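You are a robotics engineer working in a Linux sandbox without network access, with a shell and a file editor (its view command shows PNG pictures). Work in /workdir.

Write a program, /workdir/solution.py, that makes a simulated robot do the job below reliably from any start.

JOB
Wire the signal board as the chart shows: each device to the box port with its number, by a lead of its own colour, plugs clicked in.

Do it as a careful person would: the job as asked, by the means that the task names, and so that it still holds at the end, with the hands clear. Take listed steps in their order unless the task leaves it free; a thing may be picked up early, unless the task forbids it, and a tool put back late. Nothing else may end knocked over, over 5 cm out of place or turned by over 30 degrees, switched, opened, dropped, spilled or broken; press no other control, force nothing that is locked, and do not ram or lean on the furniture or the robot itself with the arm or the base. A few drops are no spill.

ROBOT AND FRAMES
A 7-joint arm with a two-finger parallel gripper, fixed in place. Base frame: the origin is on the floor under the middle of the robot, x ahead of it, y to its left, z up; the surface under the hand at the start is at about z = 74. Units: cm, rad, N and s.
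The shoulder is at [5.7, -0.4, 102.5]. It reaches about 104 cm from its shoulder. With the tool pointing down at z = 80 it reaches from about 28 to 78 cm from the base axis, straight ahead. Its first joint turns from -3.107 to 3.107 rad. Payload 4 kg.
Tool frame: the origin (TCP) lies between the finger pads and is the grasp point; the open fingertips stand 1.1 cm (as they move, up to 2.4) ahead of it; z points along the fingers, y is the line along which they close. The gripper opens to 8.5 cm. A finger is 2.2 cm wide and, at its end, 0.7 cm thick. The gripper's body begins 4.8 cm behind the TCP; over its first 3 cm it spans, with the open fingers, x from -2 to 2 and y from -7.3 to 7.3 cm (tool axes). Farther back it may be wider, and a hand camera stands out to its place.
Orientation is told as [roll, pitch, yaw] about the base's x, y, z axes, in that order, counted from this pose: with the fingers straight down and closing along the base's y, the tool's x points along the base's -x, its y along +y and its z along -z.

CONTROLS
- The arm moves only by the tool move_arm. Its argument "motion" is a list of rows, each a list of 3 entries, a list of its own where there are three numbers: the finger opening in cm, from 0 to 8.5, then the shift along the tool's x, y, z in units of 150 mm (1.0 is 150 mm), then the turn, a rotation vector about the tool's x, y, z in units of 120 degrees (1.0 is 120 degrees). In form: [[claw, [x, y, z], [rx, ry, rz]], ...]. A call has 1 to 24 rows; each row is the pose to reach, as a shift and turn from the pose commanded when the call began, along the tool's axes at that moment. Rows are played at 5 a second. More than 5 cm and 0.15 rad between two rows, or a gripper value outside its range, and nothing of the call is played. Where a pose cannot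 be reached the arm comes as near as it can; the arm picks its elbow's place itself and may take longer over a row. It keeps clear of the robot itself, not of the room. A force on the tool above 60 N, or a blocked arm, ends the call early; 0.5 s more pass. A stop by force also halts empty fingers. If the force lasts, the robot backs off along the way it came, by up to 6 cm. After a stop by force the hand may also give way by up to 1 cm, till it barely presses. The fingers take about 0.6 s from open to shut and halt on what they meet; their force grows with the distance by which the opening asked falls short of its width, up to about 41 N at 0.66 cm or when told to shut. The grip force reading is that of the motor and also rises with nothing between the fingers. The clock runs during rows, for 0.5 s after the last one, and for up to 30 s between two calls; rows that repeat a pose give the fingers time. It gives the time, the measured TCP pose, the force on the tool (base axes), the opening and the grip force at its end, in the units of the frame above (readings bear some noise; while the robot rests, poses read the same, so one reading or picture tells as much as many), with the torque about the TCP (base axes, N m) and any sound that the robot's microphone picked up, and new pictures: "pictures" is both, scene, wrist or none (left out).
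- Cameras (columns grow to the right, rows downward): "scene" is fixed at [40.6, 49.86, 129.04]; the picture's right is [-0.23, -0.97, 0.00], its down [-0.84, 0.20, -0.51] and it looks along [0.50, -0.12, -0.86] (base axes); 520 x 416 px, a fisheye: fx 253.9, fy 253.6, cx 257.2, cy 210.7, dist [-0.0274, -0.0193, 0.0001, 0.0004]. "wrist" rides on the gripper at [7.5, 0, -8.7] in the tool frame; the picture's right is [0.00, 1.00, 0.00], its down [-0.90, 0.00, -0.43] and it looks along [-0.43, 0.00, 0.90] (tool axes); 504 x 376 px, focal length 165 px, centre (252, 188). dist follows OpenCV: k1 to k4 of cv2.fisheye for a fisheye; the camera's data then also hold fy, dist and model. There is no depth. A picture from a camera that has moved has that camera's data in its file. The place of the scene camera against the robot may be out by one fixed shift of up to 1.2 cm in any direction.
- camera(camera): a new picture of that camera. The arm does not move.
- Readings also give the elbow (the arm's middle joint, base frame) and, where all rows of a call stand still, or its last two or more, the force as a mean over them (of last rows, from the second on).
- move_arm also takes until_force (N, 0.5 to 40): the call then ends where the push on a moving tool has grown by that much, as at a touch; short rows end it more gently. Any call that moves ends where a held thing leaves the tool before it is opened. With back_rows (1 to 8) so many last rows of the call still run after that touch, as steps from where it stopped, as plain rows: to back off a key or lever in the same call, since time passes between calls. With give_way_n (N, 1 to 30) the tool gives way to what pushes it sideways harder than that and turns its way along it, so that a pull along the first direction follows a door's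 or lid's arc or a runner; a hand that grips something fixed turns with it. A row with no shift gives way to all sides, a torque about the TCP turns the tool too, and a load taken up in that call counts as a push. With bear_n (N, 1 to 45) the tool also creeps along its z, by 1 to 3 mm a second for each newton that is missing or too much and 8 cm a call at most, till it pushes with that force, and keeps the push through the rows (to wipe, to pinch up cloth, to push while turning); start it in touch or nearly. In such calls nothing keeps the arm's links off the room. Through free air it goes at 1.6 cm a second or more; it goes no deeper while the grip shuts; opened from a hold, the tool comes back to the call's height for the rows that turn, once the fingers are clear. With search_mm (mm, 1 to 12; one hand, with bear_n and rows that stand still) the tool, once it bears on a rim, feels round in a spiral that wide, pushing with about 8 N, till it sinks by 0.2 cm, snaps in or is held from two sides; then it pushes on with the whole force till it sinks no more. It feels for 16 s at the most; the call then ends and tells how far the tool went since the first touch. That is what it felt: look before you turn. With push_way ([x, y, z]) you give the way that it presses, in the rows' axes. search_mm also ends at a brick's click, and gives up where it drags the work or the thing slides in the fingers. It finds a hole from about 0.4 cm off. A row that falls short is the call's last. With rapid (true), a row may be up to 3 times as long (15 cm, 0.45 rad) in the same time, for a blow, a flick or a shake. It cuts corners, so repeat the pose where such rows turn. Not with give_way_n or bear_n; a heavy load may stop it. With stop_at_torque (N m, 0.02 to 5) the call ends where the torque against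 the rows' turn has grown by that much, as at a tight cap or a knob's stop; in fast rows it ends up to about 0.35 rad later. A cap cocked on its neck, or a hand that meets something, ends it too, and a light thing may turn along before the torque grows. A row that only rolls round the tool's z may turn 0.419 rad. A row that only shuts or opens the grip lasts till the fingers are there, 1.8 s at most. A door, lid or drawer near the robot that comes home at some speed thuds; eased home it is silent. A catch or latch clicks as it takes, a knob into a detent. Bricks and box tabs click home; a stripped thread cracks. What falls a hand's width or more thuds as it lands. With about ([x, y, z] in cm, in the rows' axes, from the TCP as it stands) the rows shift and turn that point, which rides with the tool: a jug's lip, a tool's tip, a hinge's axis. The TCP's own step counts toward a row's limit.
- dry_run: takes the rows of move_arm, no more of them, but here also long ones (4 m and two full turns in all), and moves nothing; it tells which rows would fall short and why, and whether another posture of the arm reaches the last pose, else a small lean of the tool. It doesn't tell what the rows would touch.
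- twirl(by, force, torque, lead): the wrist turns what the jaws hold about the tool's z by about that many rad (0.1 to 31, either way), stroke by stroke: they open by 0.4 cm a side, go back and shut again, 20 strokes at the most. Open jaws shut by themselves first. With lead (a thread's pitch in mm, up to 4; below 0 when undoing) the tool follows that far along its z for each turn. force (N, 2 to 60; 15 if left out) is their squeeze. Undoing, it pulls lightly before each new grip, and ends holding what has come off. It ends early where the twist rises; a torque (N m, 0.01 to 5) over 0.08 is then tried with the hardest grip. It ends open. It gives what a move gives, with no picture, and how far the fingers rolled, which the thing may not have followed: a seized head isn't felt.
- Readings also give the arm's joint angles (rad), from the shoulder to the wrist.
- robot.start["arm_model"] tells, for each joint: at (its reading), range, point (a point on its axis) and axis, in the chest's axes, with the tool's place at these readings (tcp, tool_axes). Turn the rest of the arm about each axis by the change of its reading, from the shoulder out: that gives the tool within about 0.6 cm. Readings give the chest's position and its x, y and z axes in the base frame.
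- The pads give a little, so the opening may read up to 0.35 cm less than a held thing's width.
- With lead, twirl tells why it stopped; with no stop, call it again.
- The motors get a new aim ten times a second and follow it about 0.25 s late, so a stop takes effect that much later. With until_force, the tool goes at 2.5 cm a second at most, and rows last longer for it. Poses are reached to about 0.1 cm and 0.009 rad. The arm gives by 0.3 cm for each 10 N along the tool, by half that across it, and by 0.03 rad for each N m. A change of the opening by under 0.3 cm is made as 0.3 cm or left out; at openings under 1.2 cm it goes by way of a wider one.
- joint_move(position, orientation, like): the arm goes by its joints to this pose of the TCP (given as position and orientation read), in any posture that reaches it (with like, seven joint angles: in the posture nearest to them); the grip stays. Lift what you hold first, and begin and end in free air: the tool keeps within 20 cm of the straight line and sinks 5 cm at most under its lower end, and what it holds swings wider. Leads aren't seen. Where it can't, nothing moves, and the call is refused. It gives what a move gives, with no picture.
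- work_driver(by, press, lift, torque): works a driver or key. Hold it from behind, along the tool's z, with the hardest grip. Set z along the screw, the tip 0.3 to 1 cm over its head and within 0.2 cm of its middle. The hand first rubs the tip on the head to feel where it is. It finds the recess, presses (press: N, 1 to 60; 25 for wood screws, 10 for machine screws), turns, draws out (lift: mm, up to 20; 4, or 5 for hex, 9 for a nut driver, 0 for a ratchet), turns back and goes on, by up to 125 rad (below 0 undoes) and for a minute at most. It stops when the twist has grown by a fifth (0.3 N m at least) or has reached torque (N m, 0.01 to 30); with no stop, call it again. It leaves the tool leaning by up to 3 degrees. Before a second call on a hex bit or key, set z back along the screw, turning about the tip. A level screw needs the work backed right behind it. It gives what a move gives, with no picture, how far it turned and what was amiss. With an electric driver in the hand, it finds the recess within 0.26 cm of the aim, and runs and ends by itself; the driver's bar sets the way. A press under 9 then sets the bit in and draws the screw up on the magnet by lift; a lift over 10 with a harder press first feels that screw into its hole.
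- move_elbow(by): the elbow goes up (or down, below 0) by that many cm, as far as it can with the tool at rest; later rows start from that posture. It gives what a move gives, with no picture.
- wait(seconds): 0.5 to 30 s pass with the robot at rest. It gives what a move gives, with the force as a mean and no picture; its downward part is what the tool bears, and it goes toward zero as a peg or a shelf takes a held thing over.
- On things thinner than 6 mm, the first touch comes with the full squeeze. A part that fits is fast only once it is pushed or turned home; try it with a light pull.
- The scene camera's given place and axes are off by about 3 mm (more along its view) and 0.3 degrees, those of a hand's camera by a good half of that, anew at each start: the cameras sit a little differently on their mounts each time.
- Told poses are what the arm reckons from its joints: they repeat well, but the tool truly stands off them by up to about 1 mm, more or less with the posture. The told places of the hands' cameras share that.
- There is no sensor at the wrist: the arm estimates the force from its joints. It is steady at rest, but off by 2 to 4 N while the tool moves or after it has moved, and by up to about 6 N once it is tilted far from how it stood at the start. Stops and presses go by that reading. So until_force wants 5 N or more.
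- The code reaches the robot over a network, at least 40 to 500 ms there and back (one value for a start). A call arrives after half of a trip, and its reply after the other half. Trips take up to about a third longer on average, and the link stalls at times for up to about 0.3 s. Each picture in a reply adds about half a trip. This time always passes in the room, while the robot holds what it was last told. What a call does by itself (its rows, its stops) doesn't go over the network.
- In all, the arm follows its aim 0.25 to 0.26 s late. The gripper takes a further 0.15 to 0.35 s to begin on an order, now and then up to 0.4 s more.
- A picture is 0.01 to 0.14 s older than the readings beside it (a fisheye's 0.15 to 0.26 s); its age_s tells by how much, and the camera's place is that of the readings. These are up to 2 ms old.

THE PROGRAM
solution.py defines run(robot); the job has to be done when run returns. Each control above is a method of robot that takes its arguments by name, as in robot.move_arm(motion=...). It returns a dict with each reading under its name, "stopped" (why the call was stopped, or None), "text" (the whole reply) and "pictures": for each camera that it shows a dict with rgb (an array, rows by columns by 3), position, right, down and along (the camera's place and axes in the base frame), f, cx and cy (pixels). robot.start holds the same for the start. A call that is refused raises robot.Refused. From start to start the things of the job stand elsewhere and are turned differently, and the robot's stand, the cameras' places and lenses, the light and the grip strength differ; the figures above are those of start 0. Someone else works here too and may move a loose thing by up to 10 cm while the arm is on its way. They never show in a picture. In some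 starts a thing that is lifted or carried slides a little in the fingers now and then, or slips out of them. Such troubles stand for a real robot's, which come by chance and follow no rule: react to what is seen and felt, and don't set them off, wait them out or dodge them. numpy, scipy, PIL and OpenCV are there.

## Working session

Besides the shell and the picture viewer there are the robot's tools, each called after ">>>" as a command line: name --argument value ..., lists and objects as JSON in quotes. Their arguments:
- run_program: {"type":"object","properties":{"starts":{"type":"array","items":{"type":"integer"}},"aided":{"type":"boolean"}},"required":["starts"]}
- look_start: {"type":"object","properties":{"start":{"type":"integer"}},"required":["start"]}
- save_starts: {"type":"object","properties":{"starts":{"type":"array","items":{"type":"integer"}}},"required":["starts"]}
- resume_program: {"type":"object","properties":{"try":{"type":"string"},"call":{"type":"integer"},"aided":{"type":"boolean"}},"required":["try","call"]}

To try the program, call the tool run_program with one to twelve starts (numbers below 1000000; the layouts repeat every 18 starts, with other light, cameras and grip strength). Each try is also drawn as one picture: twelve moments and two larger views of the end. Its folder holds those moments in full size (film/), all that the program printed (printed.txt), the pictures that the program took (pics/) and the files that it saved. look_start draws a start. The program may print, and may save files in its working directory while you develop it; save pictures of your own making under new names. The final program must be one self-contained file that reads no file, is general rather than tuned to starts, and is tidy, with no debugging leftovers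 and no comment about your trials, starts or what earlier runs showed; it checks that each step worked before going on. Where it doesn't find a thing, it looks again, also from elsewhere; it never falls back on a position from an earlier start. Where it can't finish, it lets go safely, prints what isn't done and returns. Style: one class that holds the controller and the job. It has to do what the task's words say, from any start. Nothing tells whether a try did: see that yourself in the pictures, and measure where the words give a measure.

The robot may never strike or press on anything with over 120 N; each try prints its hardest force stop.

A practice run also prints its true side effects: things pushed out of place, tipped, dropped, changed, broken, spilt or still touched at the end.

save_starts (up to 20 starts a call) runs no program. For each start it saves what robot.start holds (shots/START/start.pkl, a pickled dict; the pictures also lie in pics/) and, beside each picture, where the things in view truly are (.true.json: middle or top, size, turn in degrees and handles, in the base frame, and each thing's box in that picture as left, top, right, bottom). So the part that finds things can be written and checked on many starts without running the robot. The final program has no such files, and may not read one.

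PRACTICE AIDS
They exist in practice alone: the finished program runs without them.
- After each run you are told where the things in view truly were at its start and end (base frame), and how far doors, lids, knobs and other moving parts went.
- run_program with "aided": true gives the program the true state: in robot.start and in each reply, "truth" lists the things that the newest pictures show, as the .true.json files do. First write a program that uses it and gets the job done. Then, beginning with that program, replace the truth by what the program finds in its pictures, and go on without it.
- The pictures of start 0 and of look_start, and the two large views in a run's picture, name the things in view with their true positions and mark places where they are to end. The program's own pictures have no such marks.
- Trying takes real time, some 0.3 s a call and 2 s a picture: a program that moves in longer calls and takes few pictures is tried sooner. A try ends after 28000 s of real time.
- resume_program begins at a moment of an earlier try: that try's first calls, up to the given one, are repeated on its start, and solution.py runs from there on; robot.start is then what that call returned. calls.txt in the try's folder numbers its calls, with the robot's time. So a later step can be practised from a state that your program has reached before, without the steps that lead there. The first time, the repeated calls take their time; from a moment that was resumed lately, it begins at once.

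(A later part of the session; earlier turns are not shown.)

```bash
cd /workdir; ls runs/083_start123/film; ls runs/083_start123/pics | tail -8; cat runs/083_start123/printed.txt; python3 -c "
from PIL import Image
import glob
for f in sorted(glob.glob('runs/083_start123/film/*'))+['runs/083_start123/film.png']:
    try: print(f, Image.open(f).size)
    except Exception as e: print(f, e)
"
```

```text
00_0s.png
01_110s.png
02_227s.png
03_559s.png
04_961s.png
05_1474s.png
06_2028s.png
07_2766s.png
08_3406s.png
09_4186s.png
10_4888s.png
11_5862s.png
983_wrist.json
983_wrist.png
985_wrist.json
985_wrist.png
987_wrist.json
987_wrist.png
999_wrist.json
999_wrist.png
Trouble: the fingers met something beside the plug
Trouble: the fingers met something beside the plug
Trouble: the fingers met something beside the plug
Trouble: the fingers met something beside the plug
Trouble: the plug slipped out of the fingers
Trouble: the fingers met something beside the plug
Trouble: the fingers met something beside the plug
Trouble: the fingers met something beside the plug
Trouble: the fingers met something beside the plug
Trouble: the fingers met something beside the plug
Trouble: the hand was stopped on its way: stopped in row 4: the arm was blocked (hand on something outside); the commanded pose is now the measured one
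Trouble: the fingers did not close on the plug alone
Trouble: the plug has turned in the fingers
Trouble: the plug did not click in
Trouble: the plug slipped out of the fingers
Trouble: the plug has turned in the fingers
Trouble: the fingers met something beside the plug
Trouble: the plug did not click in
Trouble: the plug did not click in
Trouble: the plug cannot be got at
Trouble: the fingers met something beside the plug
Trouble: the fingers met something beside the plug
Trouble: the plug did not click in
Every device is wired to its port.
runs/083_start123/film/00_0s.png (640, 400)
runs/083_start123/film/01_110s.png (640, 400)
runs/083_start123/film/02_227s.png (640, 400)
runs/083_start123/film/03_559s.png (640, 400)
runs/083_start123/film/04_961s.png (640, 400)
runs/083_start123/film/05_1474s.png (640, 400)
runs/083_start123/film/06_2028s.png (640, 400)
runs/083_start123/film/07_2766s.png (640, 400)
runs/083_start123/film/08_3406s.png (640, 400)
runs/083_start123/film/09_4186s.png (640, 400)
runs/083_start123/film/10_4888s.png (640, 400)
runs/083_start123/film/11_5862s.png (640, 400)
runs/083_start123/film.png (1280, 1000)
```

View /workdir/runs/083_start123/film.png

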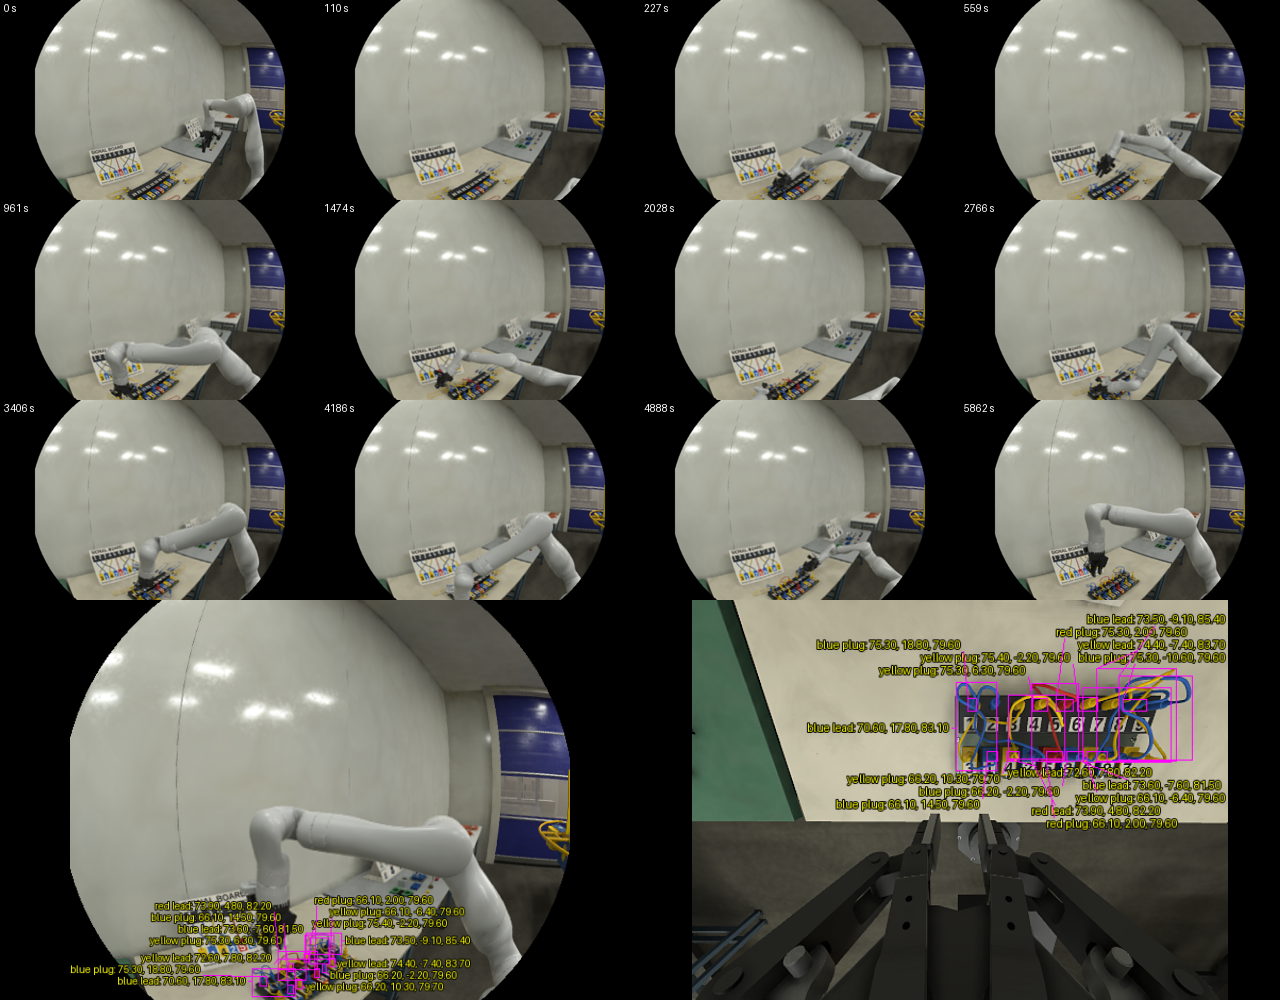

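```bash
cd /workdir; cat > v/endwide.py <<'E'
import glob,re,os,cv2,numpy as np
for s in range(120,132):
    fs=sorted(glob.glob(f'runs/083_start{s}/pics/*_wrist.png'),key=lambda f:int(os.path.basename(f).split('_')[0]))
    print(s,len(fs),[os.path.basename(f) for f in fs[-6:]])
E
python3 v/endwide.py; ls v | tail -30; grep -n "def run" -A45 solution.py | tail -90
```

```text
120 115 ['780_wrist.png', '782_wrist.png', '784_wrist.png', '786_wrist.png', '788_wrist.png', '791_wrist.png']
121 103 ['901_wrist.png', '903_wrist.png', '905_wrist.png', '907_wrist.png', '909_wrist.png', '911_wrist.png']
122 98 ['745_wrist.png', '747_wrist.png', '749_wrist.png', '751_wrist.png', '753_wrist.png', '755_wrist.png']
123 366 ['2620_wrist.png', '2622_wrist.png', '2624_wrist.png', '2626_wrist.png', '2628_wrist.png', '2630_wrist.png']
124 116 ['956_wrist.png', '958_wrist.png', '960_wrist.png', '962_wrist.png', '964_wrist.png', '966_wrist.png']
125 132 ['872_wrist.png', '874_wrist.png', '876_wrist.png', '878_wrist.png', '880_wrist.png', '882_wrist.png']
126 108 ['896_wrist.png', '898_wrist.png', '900_wrist.png', '902_wrist.png', '904_wrist.png', '907_wrist.png']
127 96 ['737_wrist.png', '739_wrist.png', '741_wrist.png', '743_wrist.png', '745_wrist.png', '747_wrist.png']
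128 88 ['741_wrist.png', '743_wrist.png', '745_wrist.png', '747_wrist.png', '749_wrist.png', '751_wrist.png']
129 137 ['980_wrist.png', '982_wrist.png', '984_wrist.png', '986_wrist.png', '988_wrist.png', '990_wrist.png']
130 90 ['680_wrist.png', '682_wrist.png', '684_wrist.png', '686_wrist.png', '688_wrist.png', '690_wrist.png']
131 152 ['1184_wrist.png', '1186_wrist.png', '1188_wrist.png', '1190_wrist.png', '1192_wrist.png', '1195_wrist.png']
e114.png
e120.png
e124.png
e128.png
e96.png
empty.pkl
endwide.py
f.png
h.png
m0.png
m1.png
m2.png
s.png
s1.png
s2.png
s3.png
s4.png
s5.png
s6.png
s7.png
v1.png
v2.png
v3.png
v4.png
v5.png
v6.png
v7.png
w0.png
w1.png
w2.png
2048:    def run(self):
2049-        try:
2050-            self.survey()
2051-            self.work()
2052-        except Trouble as trouble:
2053-            print("Stopped:", trouble)
2054-        try:
2055-            if self.held is not None:
2056-                self.let_go()
2057-            self.glide(self.raised(self.here(), 32, 0, 0)[:3])
2058-        except Trouble as trouble:
2059-            print("The hand could not be taken clear:", trouble)
2060-        undone = [wire.port[1] + 1 for wire in self.wires if len(self.seated_of(wire)) < 2]
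2061-        if not self.wires:
2062-            print("Not done: no device is wired.")
2063-        elif undone:
2064-            print("Not done: the leads to ports", ", ".join(map(str, sorted(undone))))
2065-        else:
2066-            print("Every device is wired to its port.")
2067-
2068-
2069:def run(robot):
2070-    SignalBoardJob(robot).run()
```

```bash
cd /workdir; cat > v/endwide.py <<'E'
import glob,os,cv2,numpy as np
for s in range(120,132):
    fs=sorted(glob.glob(f'runs/083_start{s}/pics/*_wrist.png'),key=lambda f:int(os.path.basename(f).split('_')[0]))
    tiles=[]
    for f in fs[-6:]:
        im=cv2.imread(f)[:270]
        tiles.append(cv2.resize(im,None,fx=1.6,fy=1.6,interpolation=cv2.INTER_CUBIC))
    sheet=np.vstack([np.hstack(tiles[i:i+2]) for i in (0,2,4)])
    cv2.imwrite(f'v/end_{s}.png',sheet)
E
python3 v/endwide.py
```

```text
(no output)
```

View /workdir/v/end_123.png

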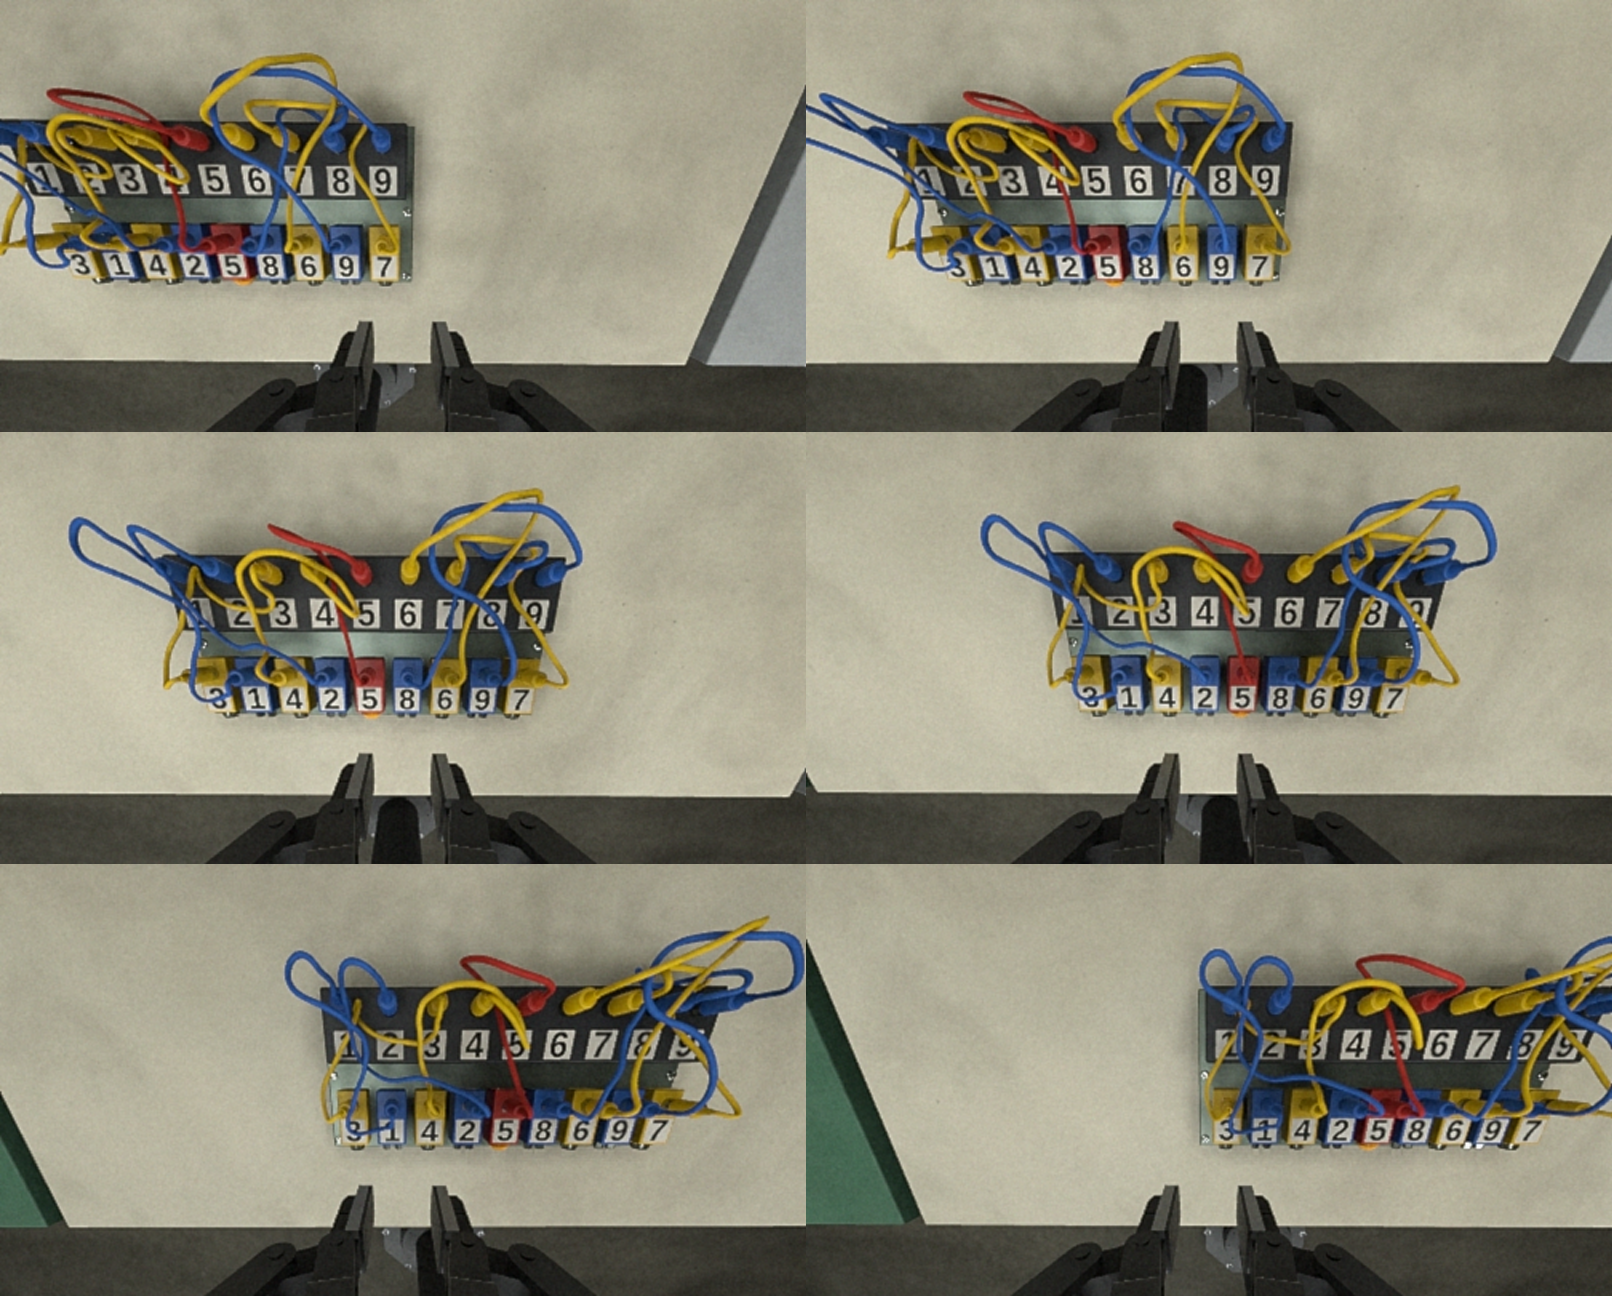

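View /workdir/v/end_120.png

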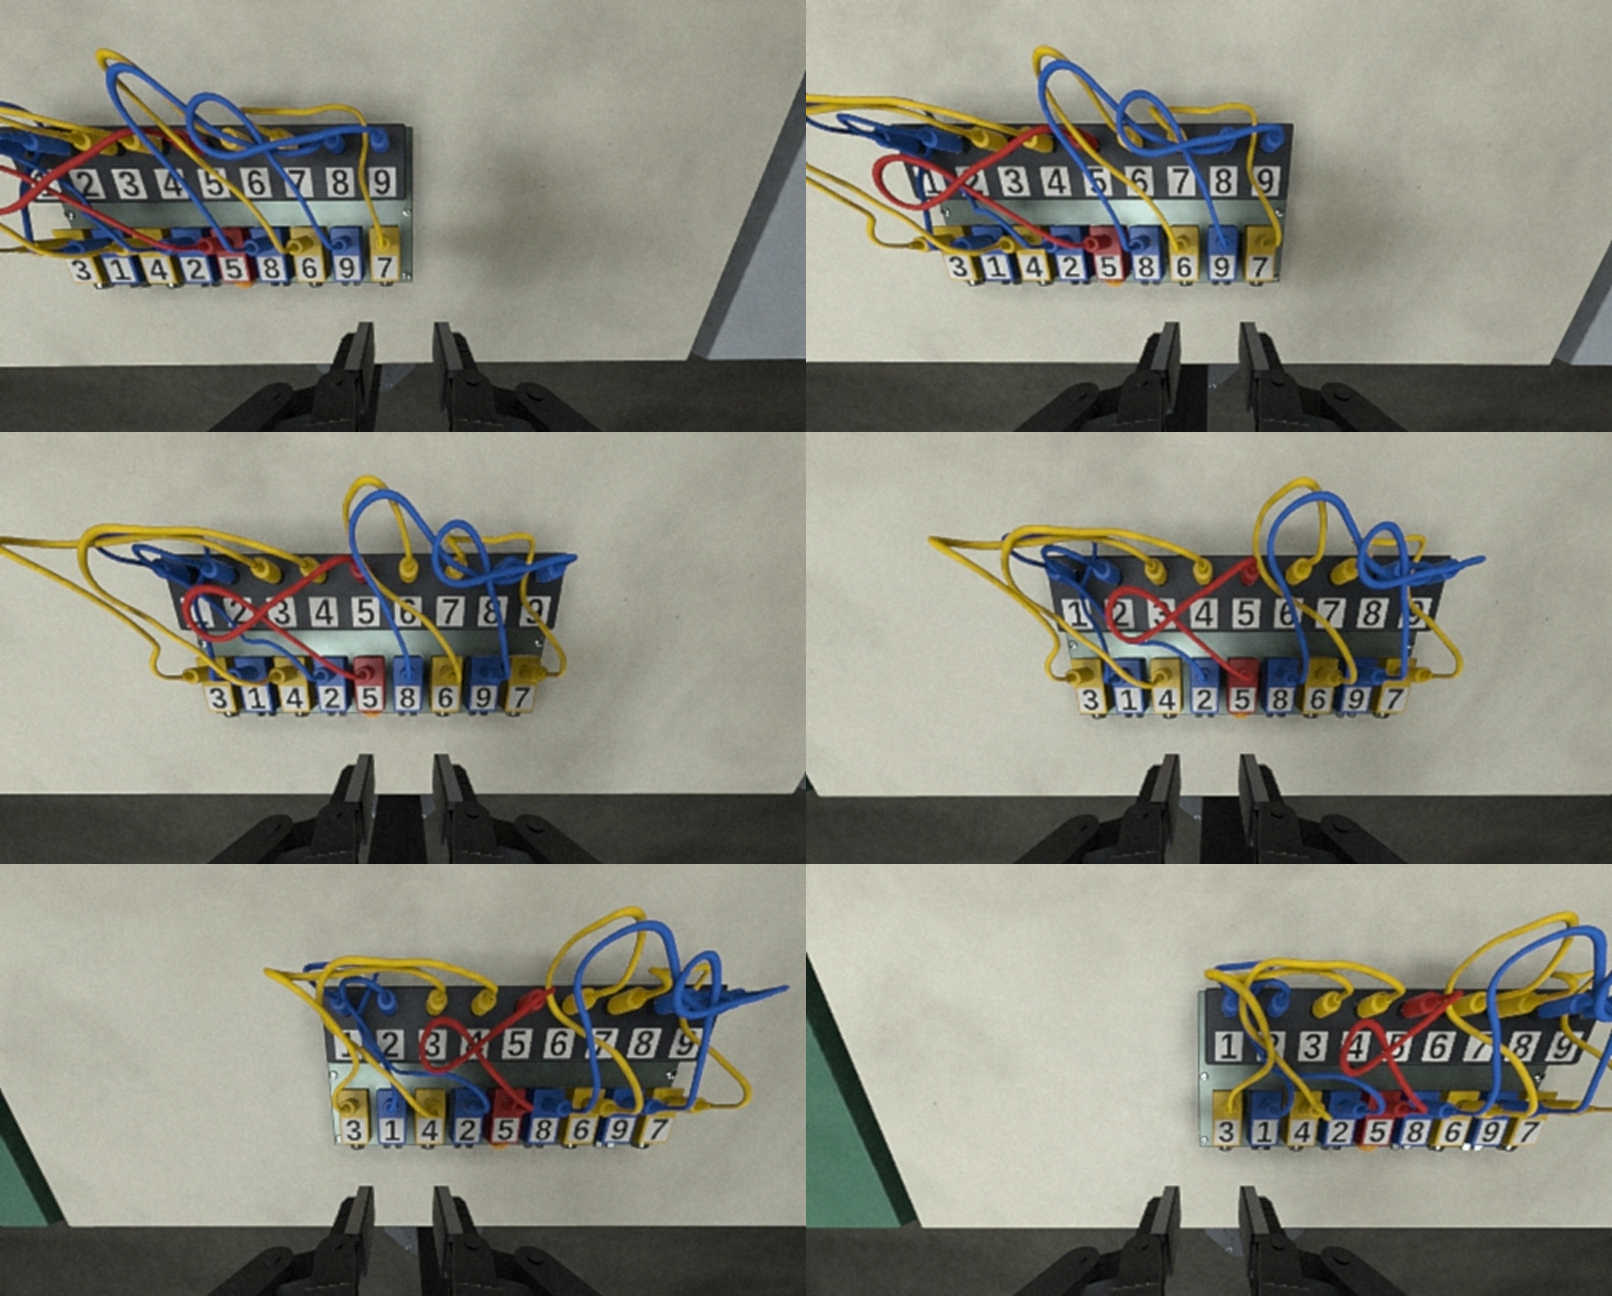

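View /workdir/v/end_121.png

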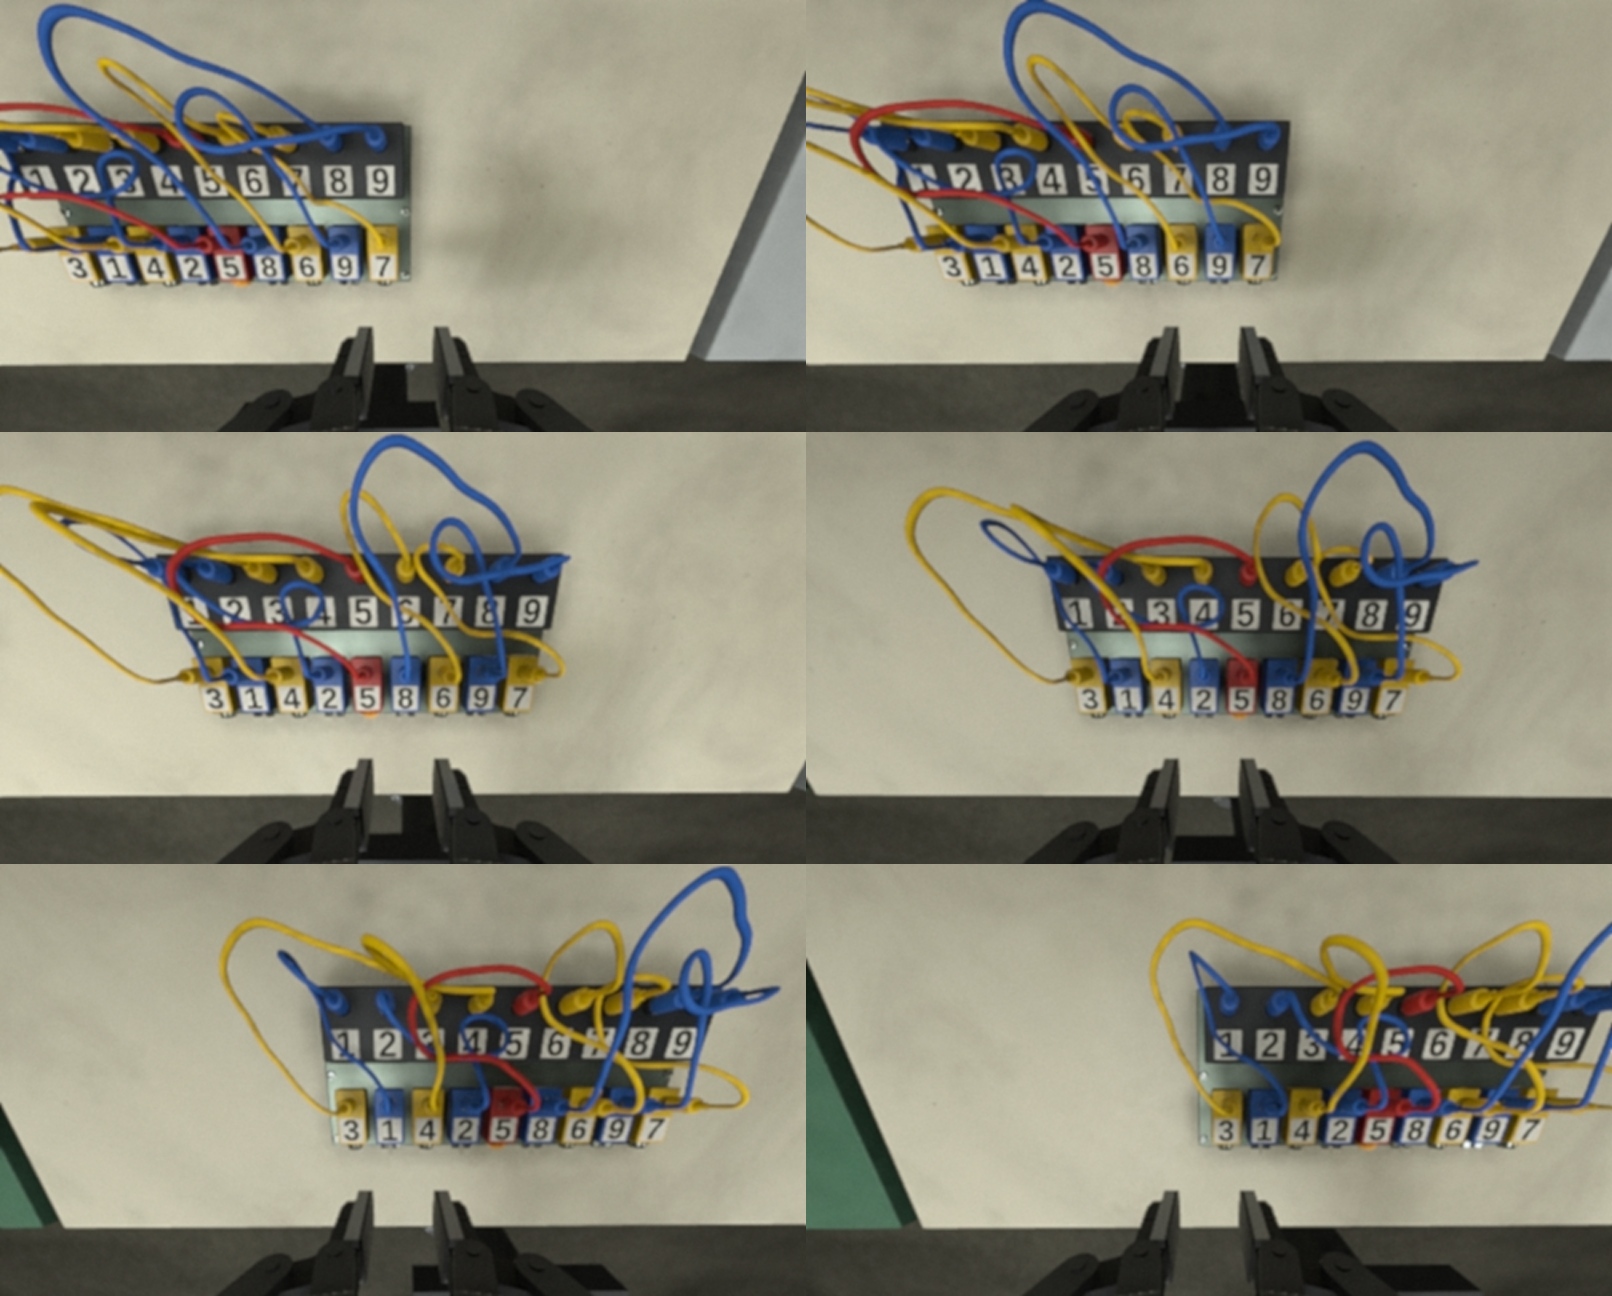

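View /workdir/v/end_122.png

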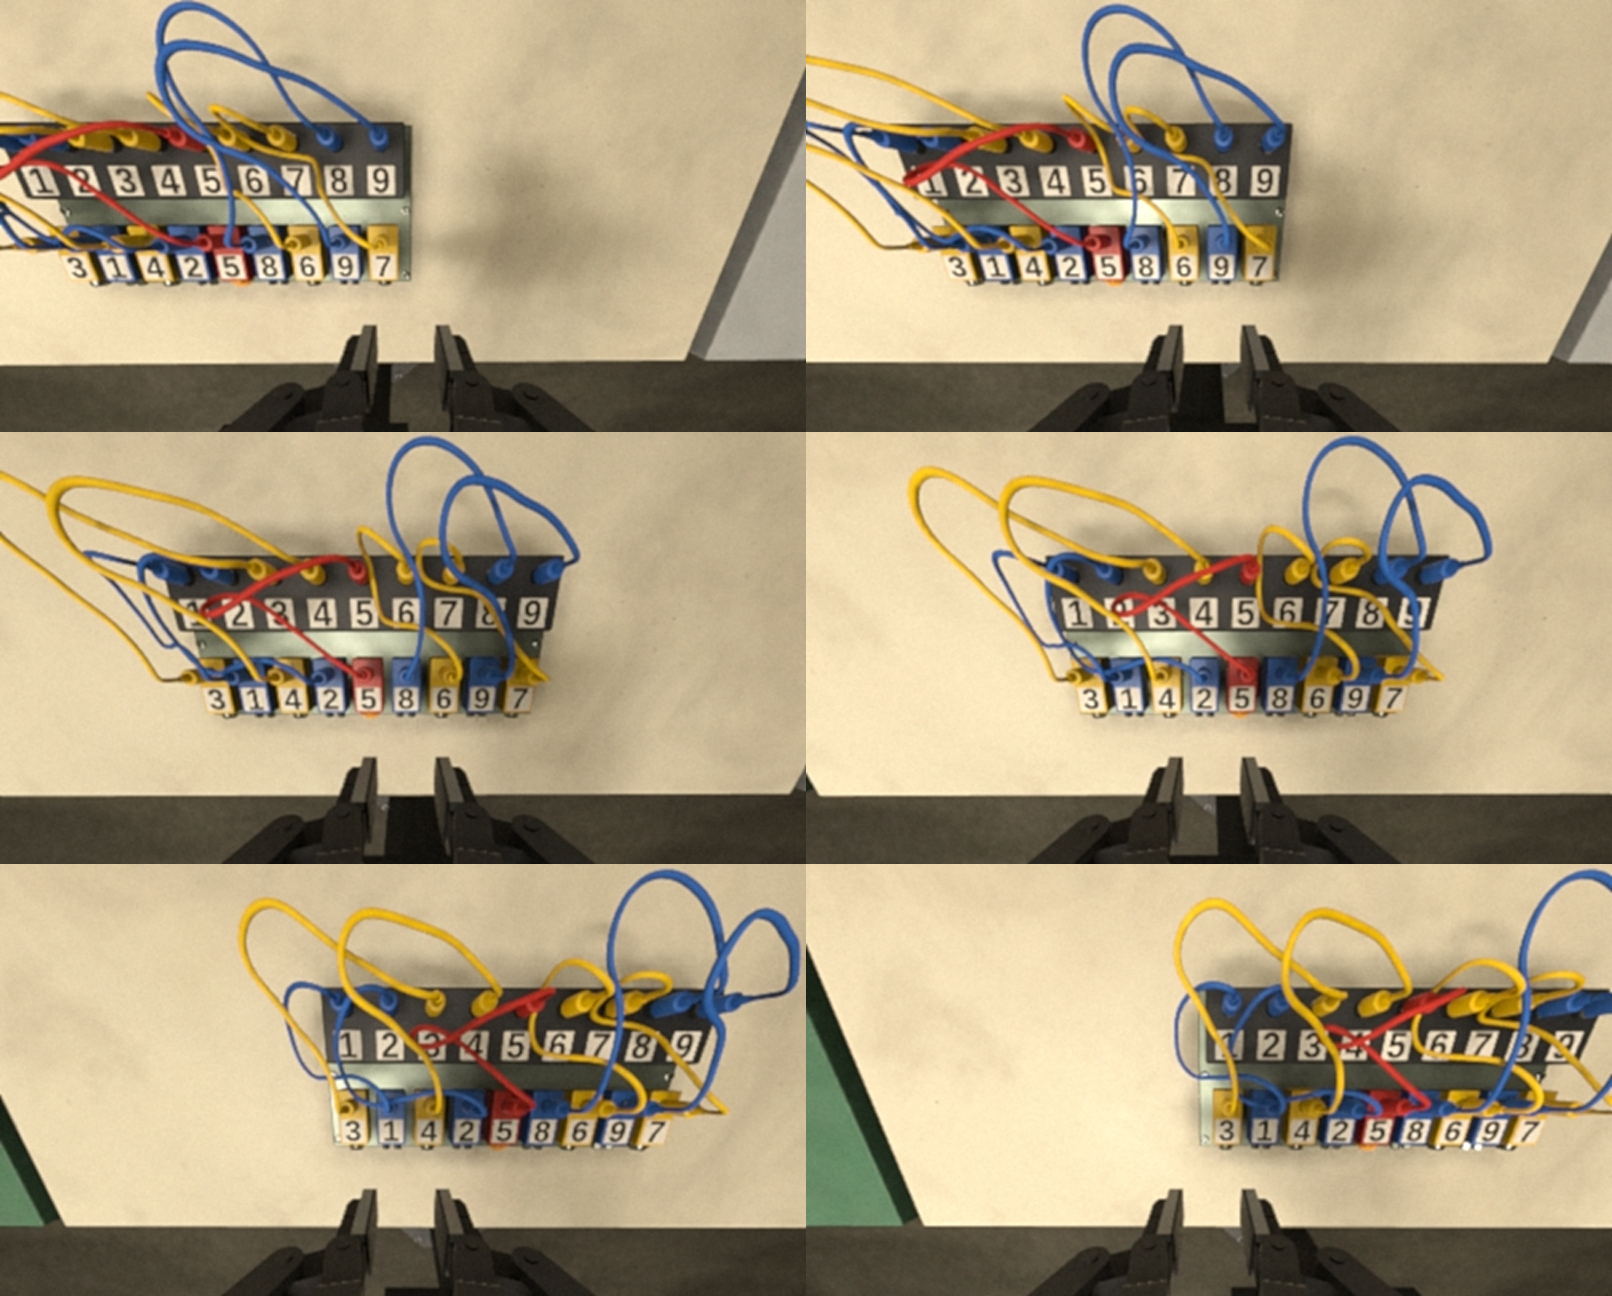

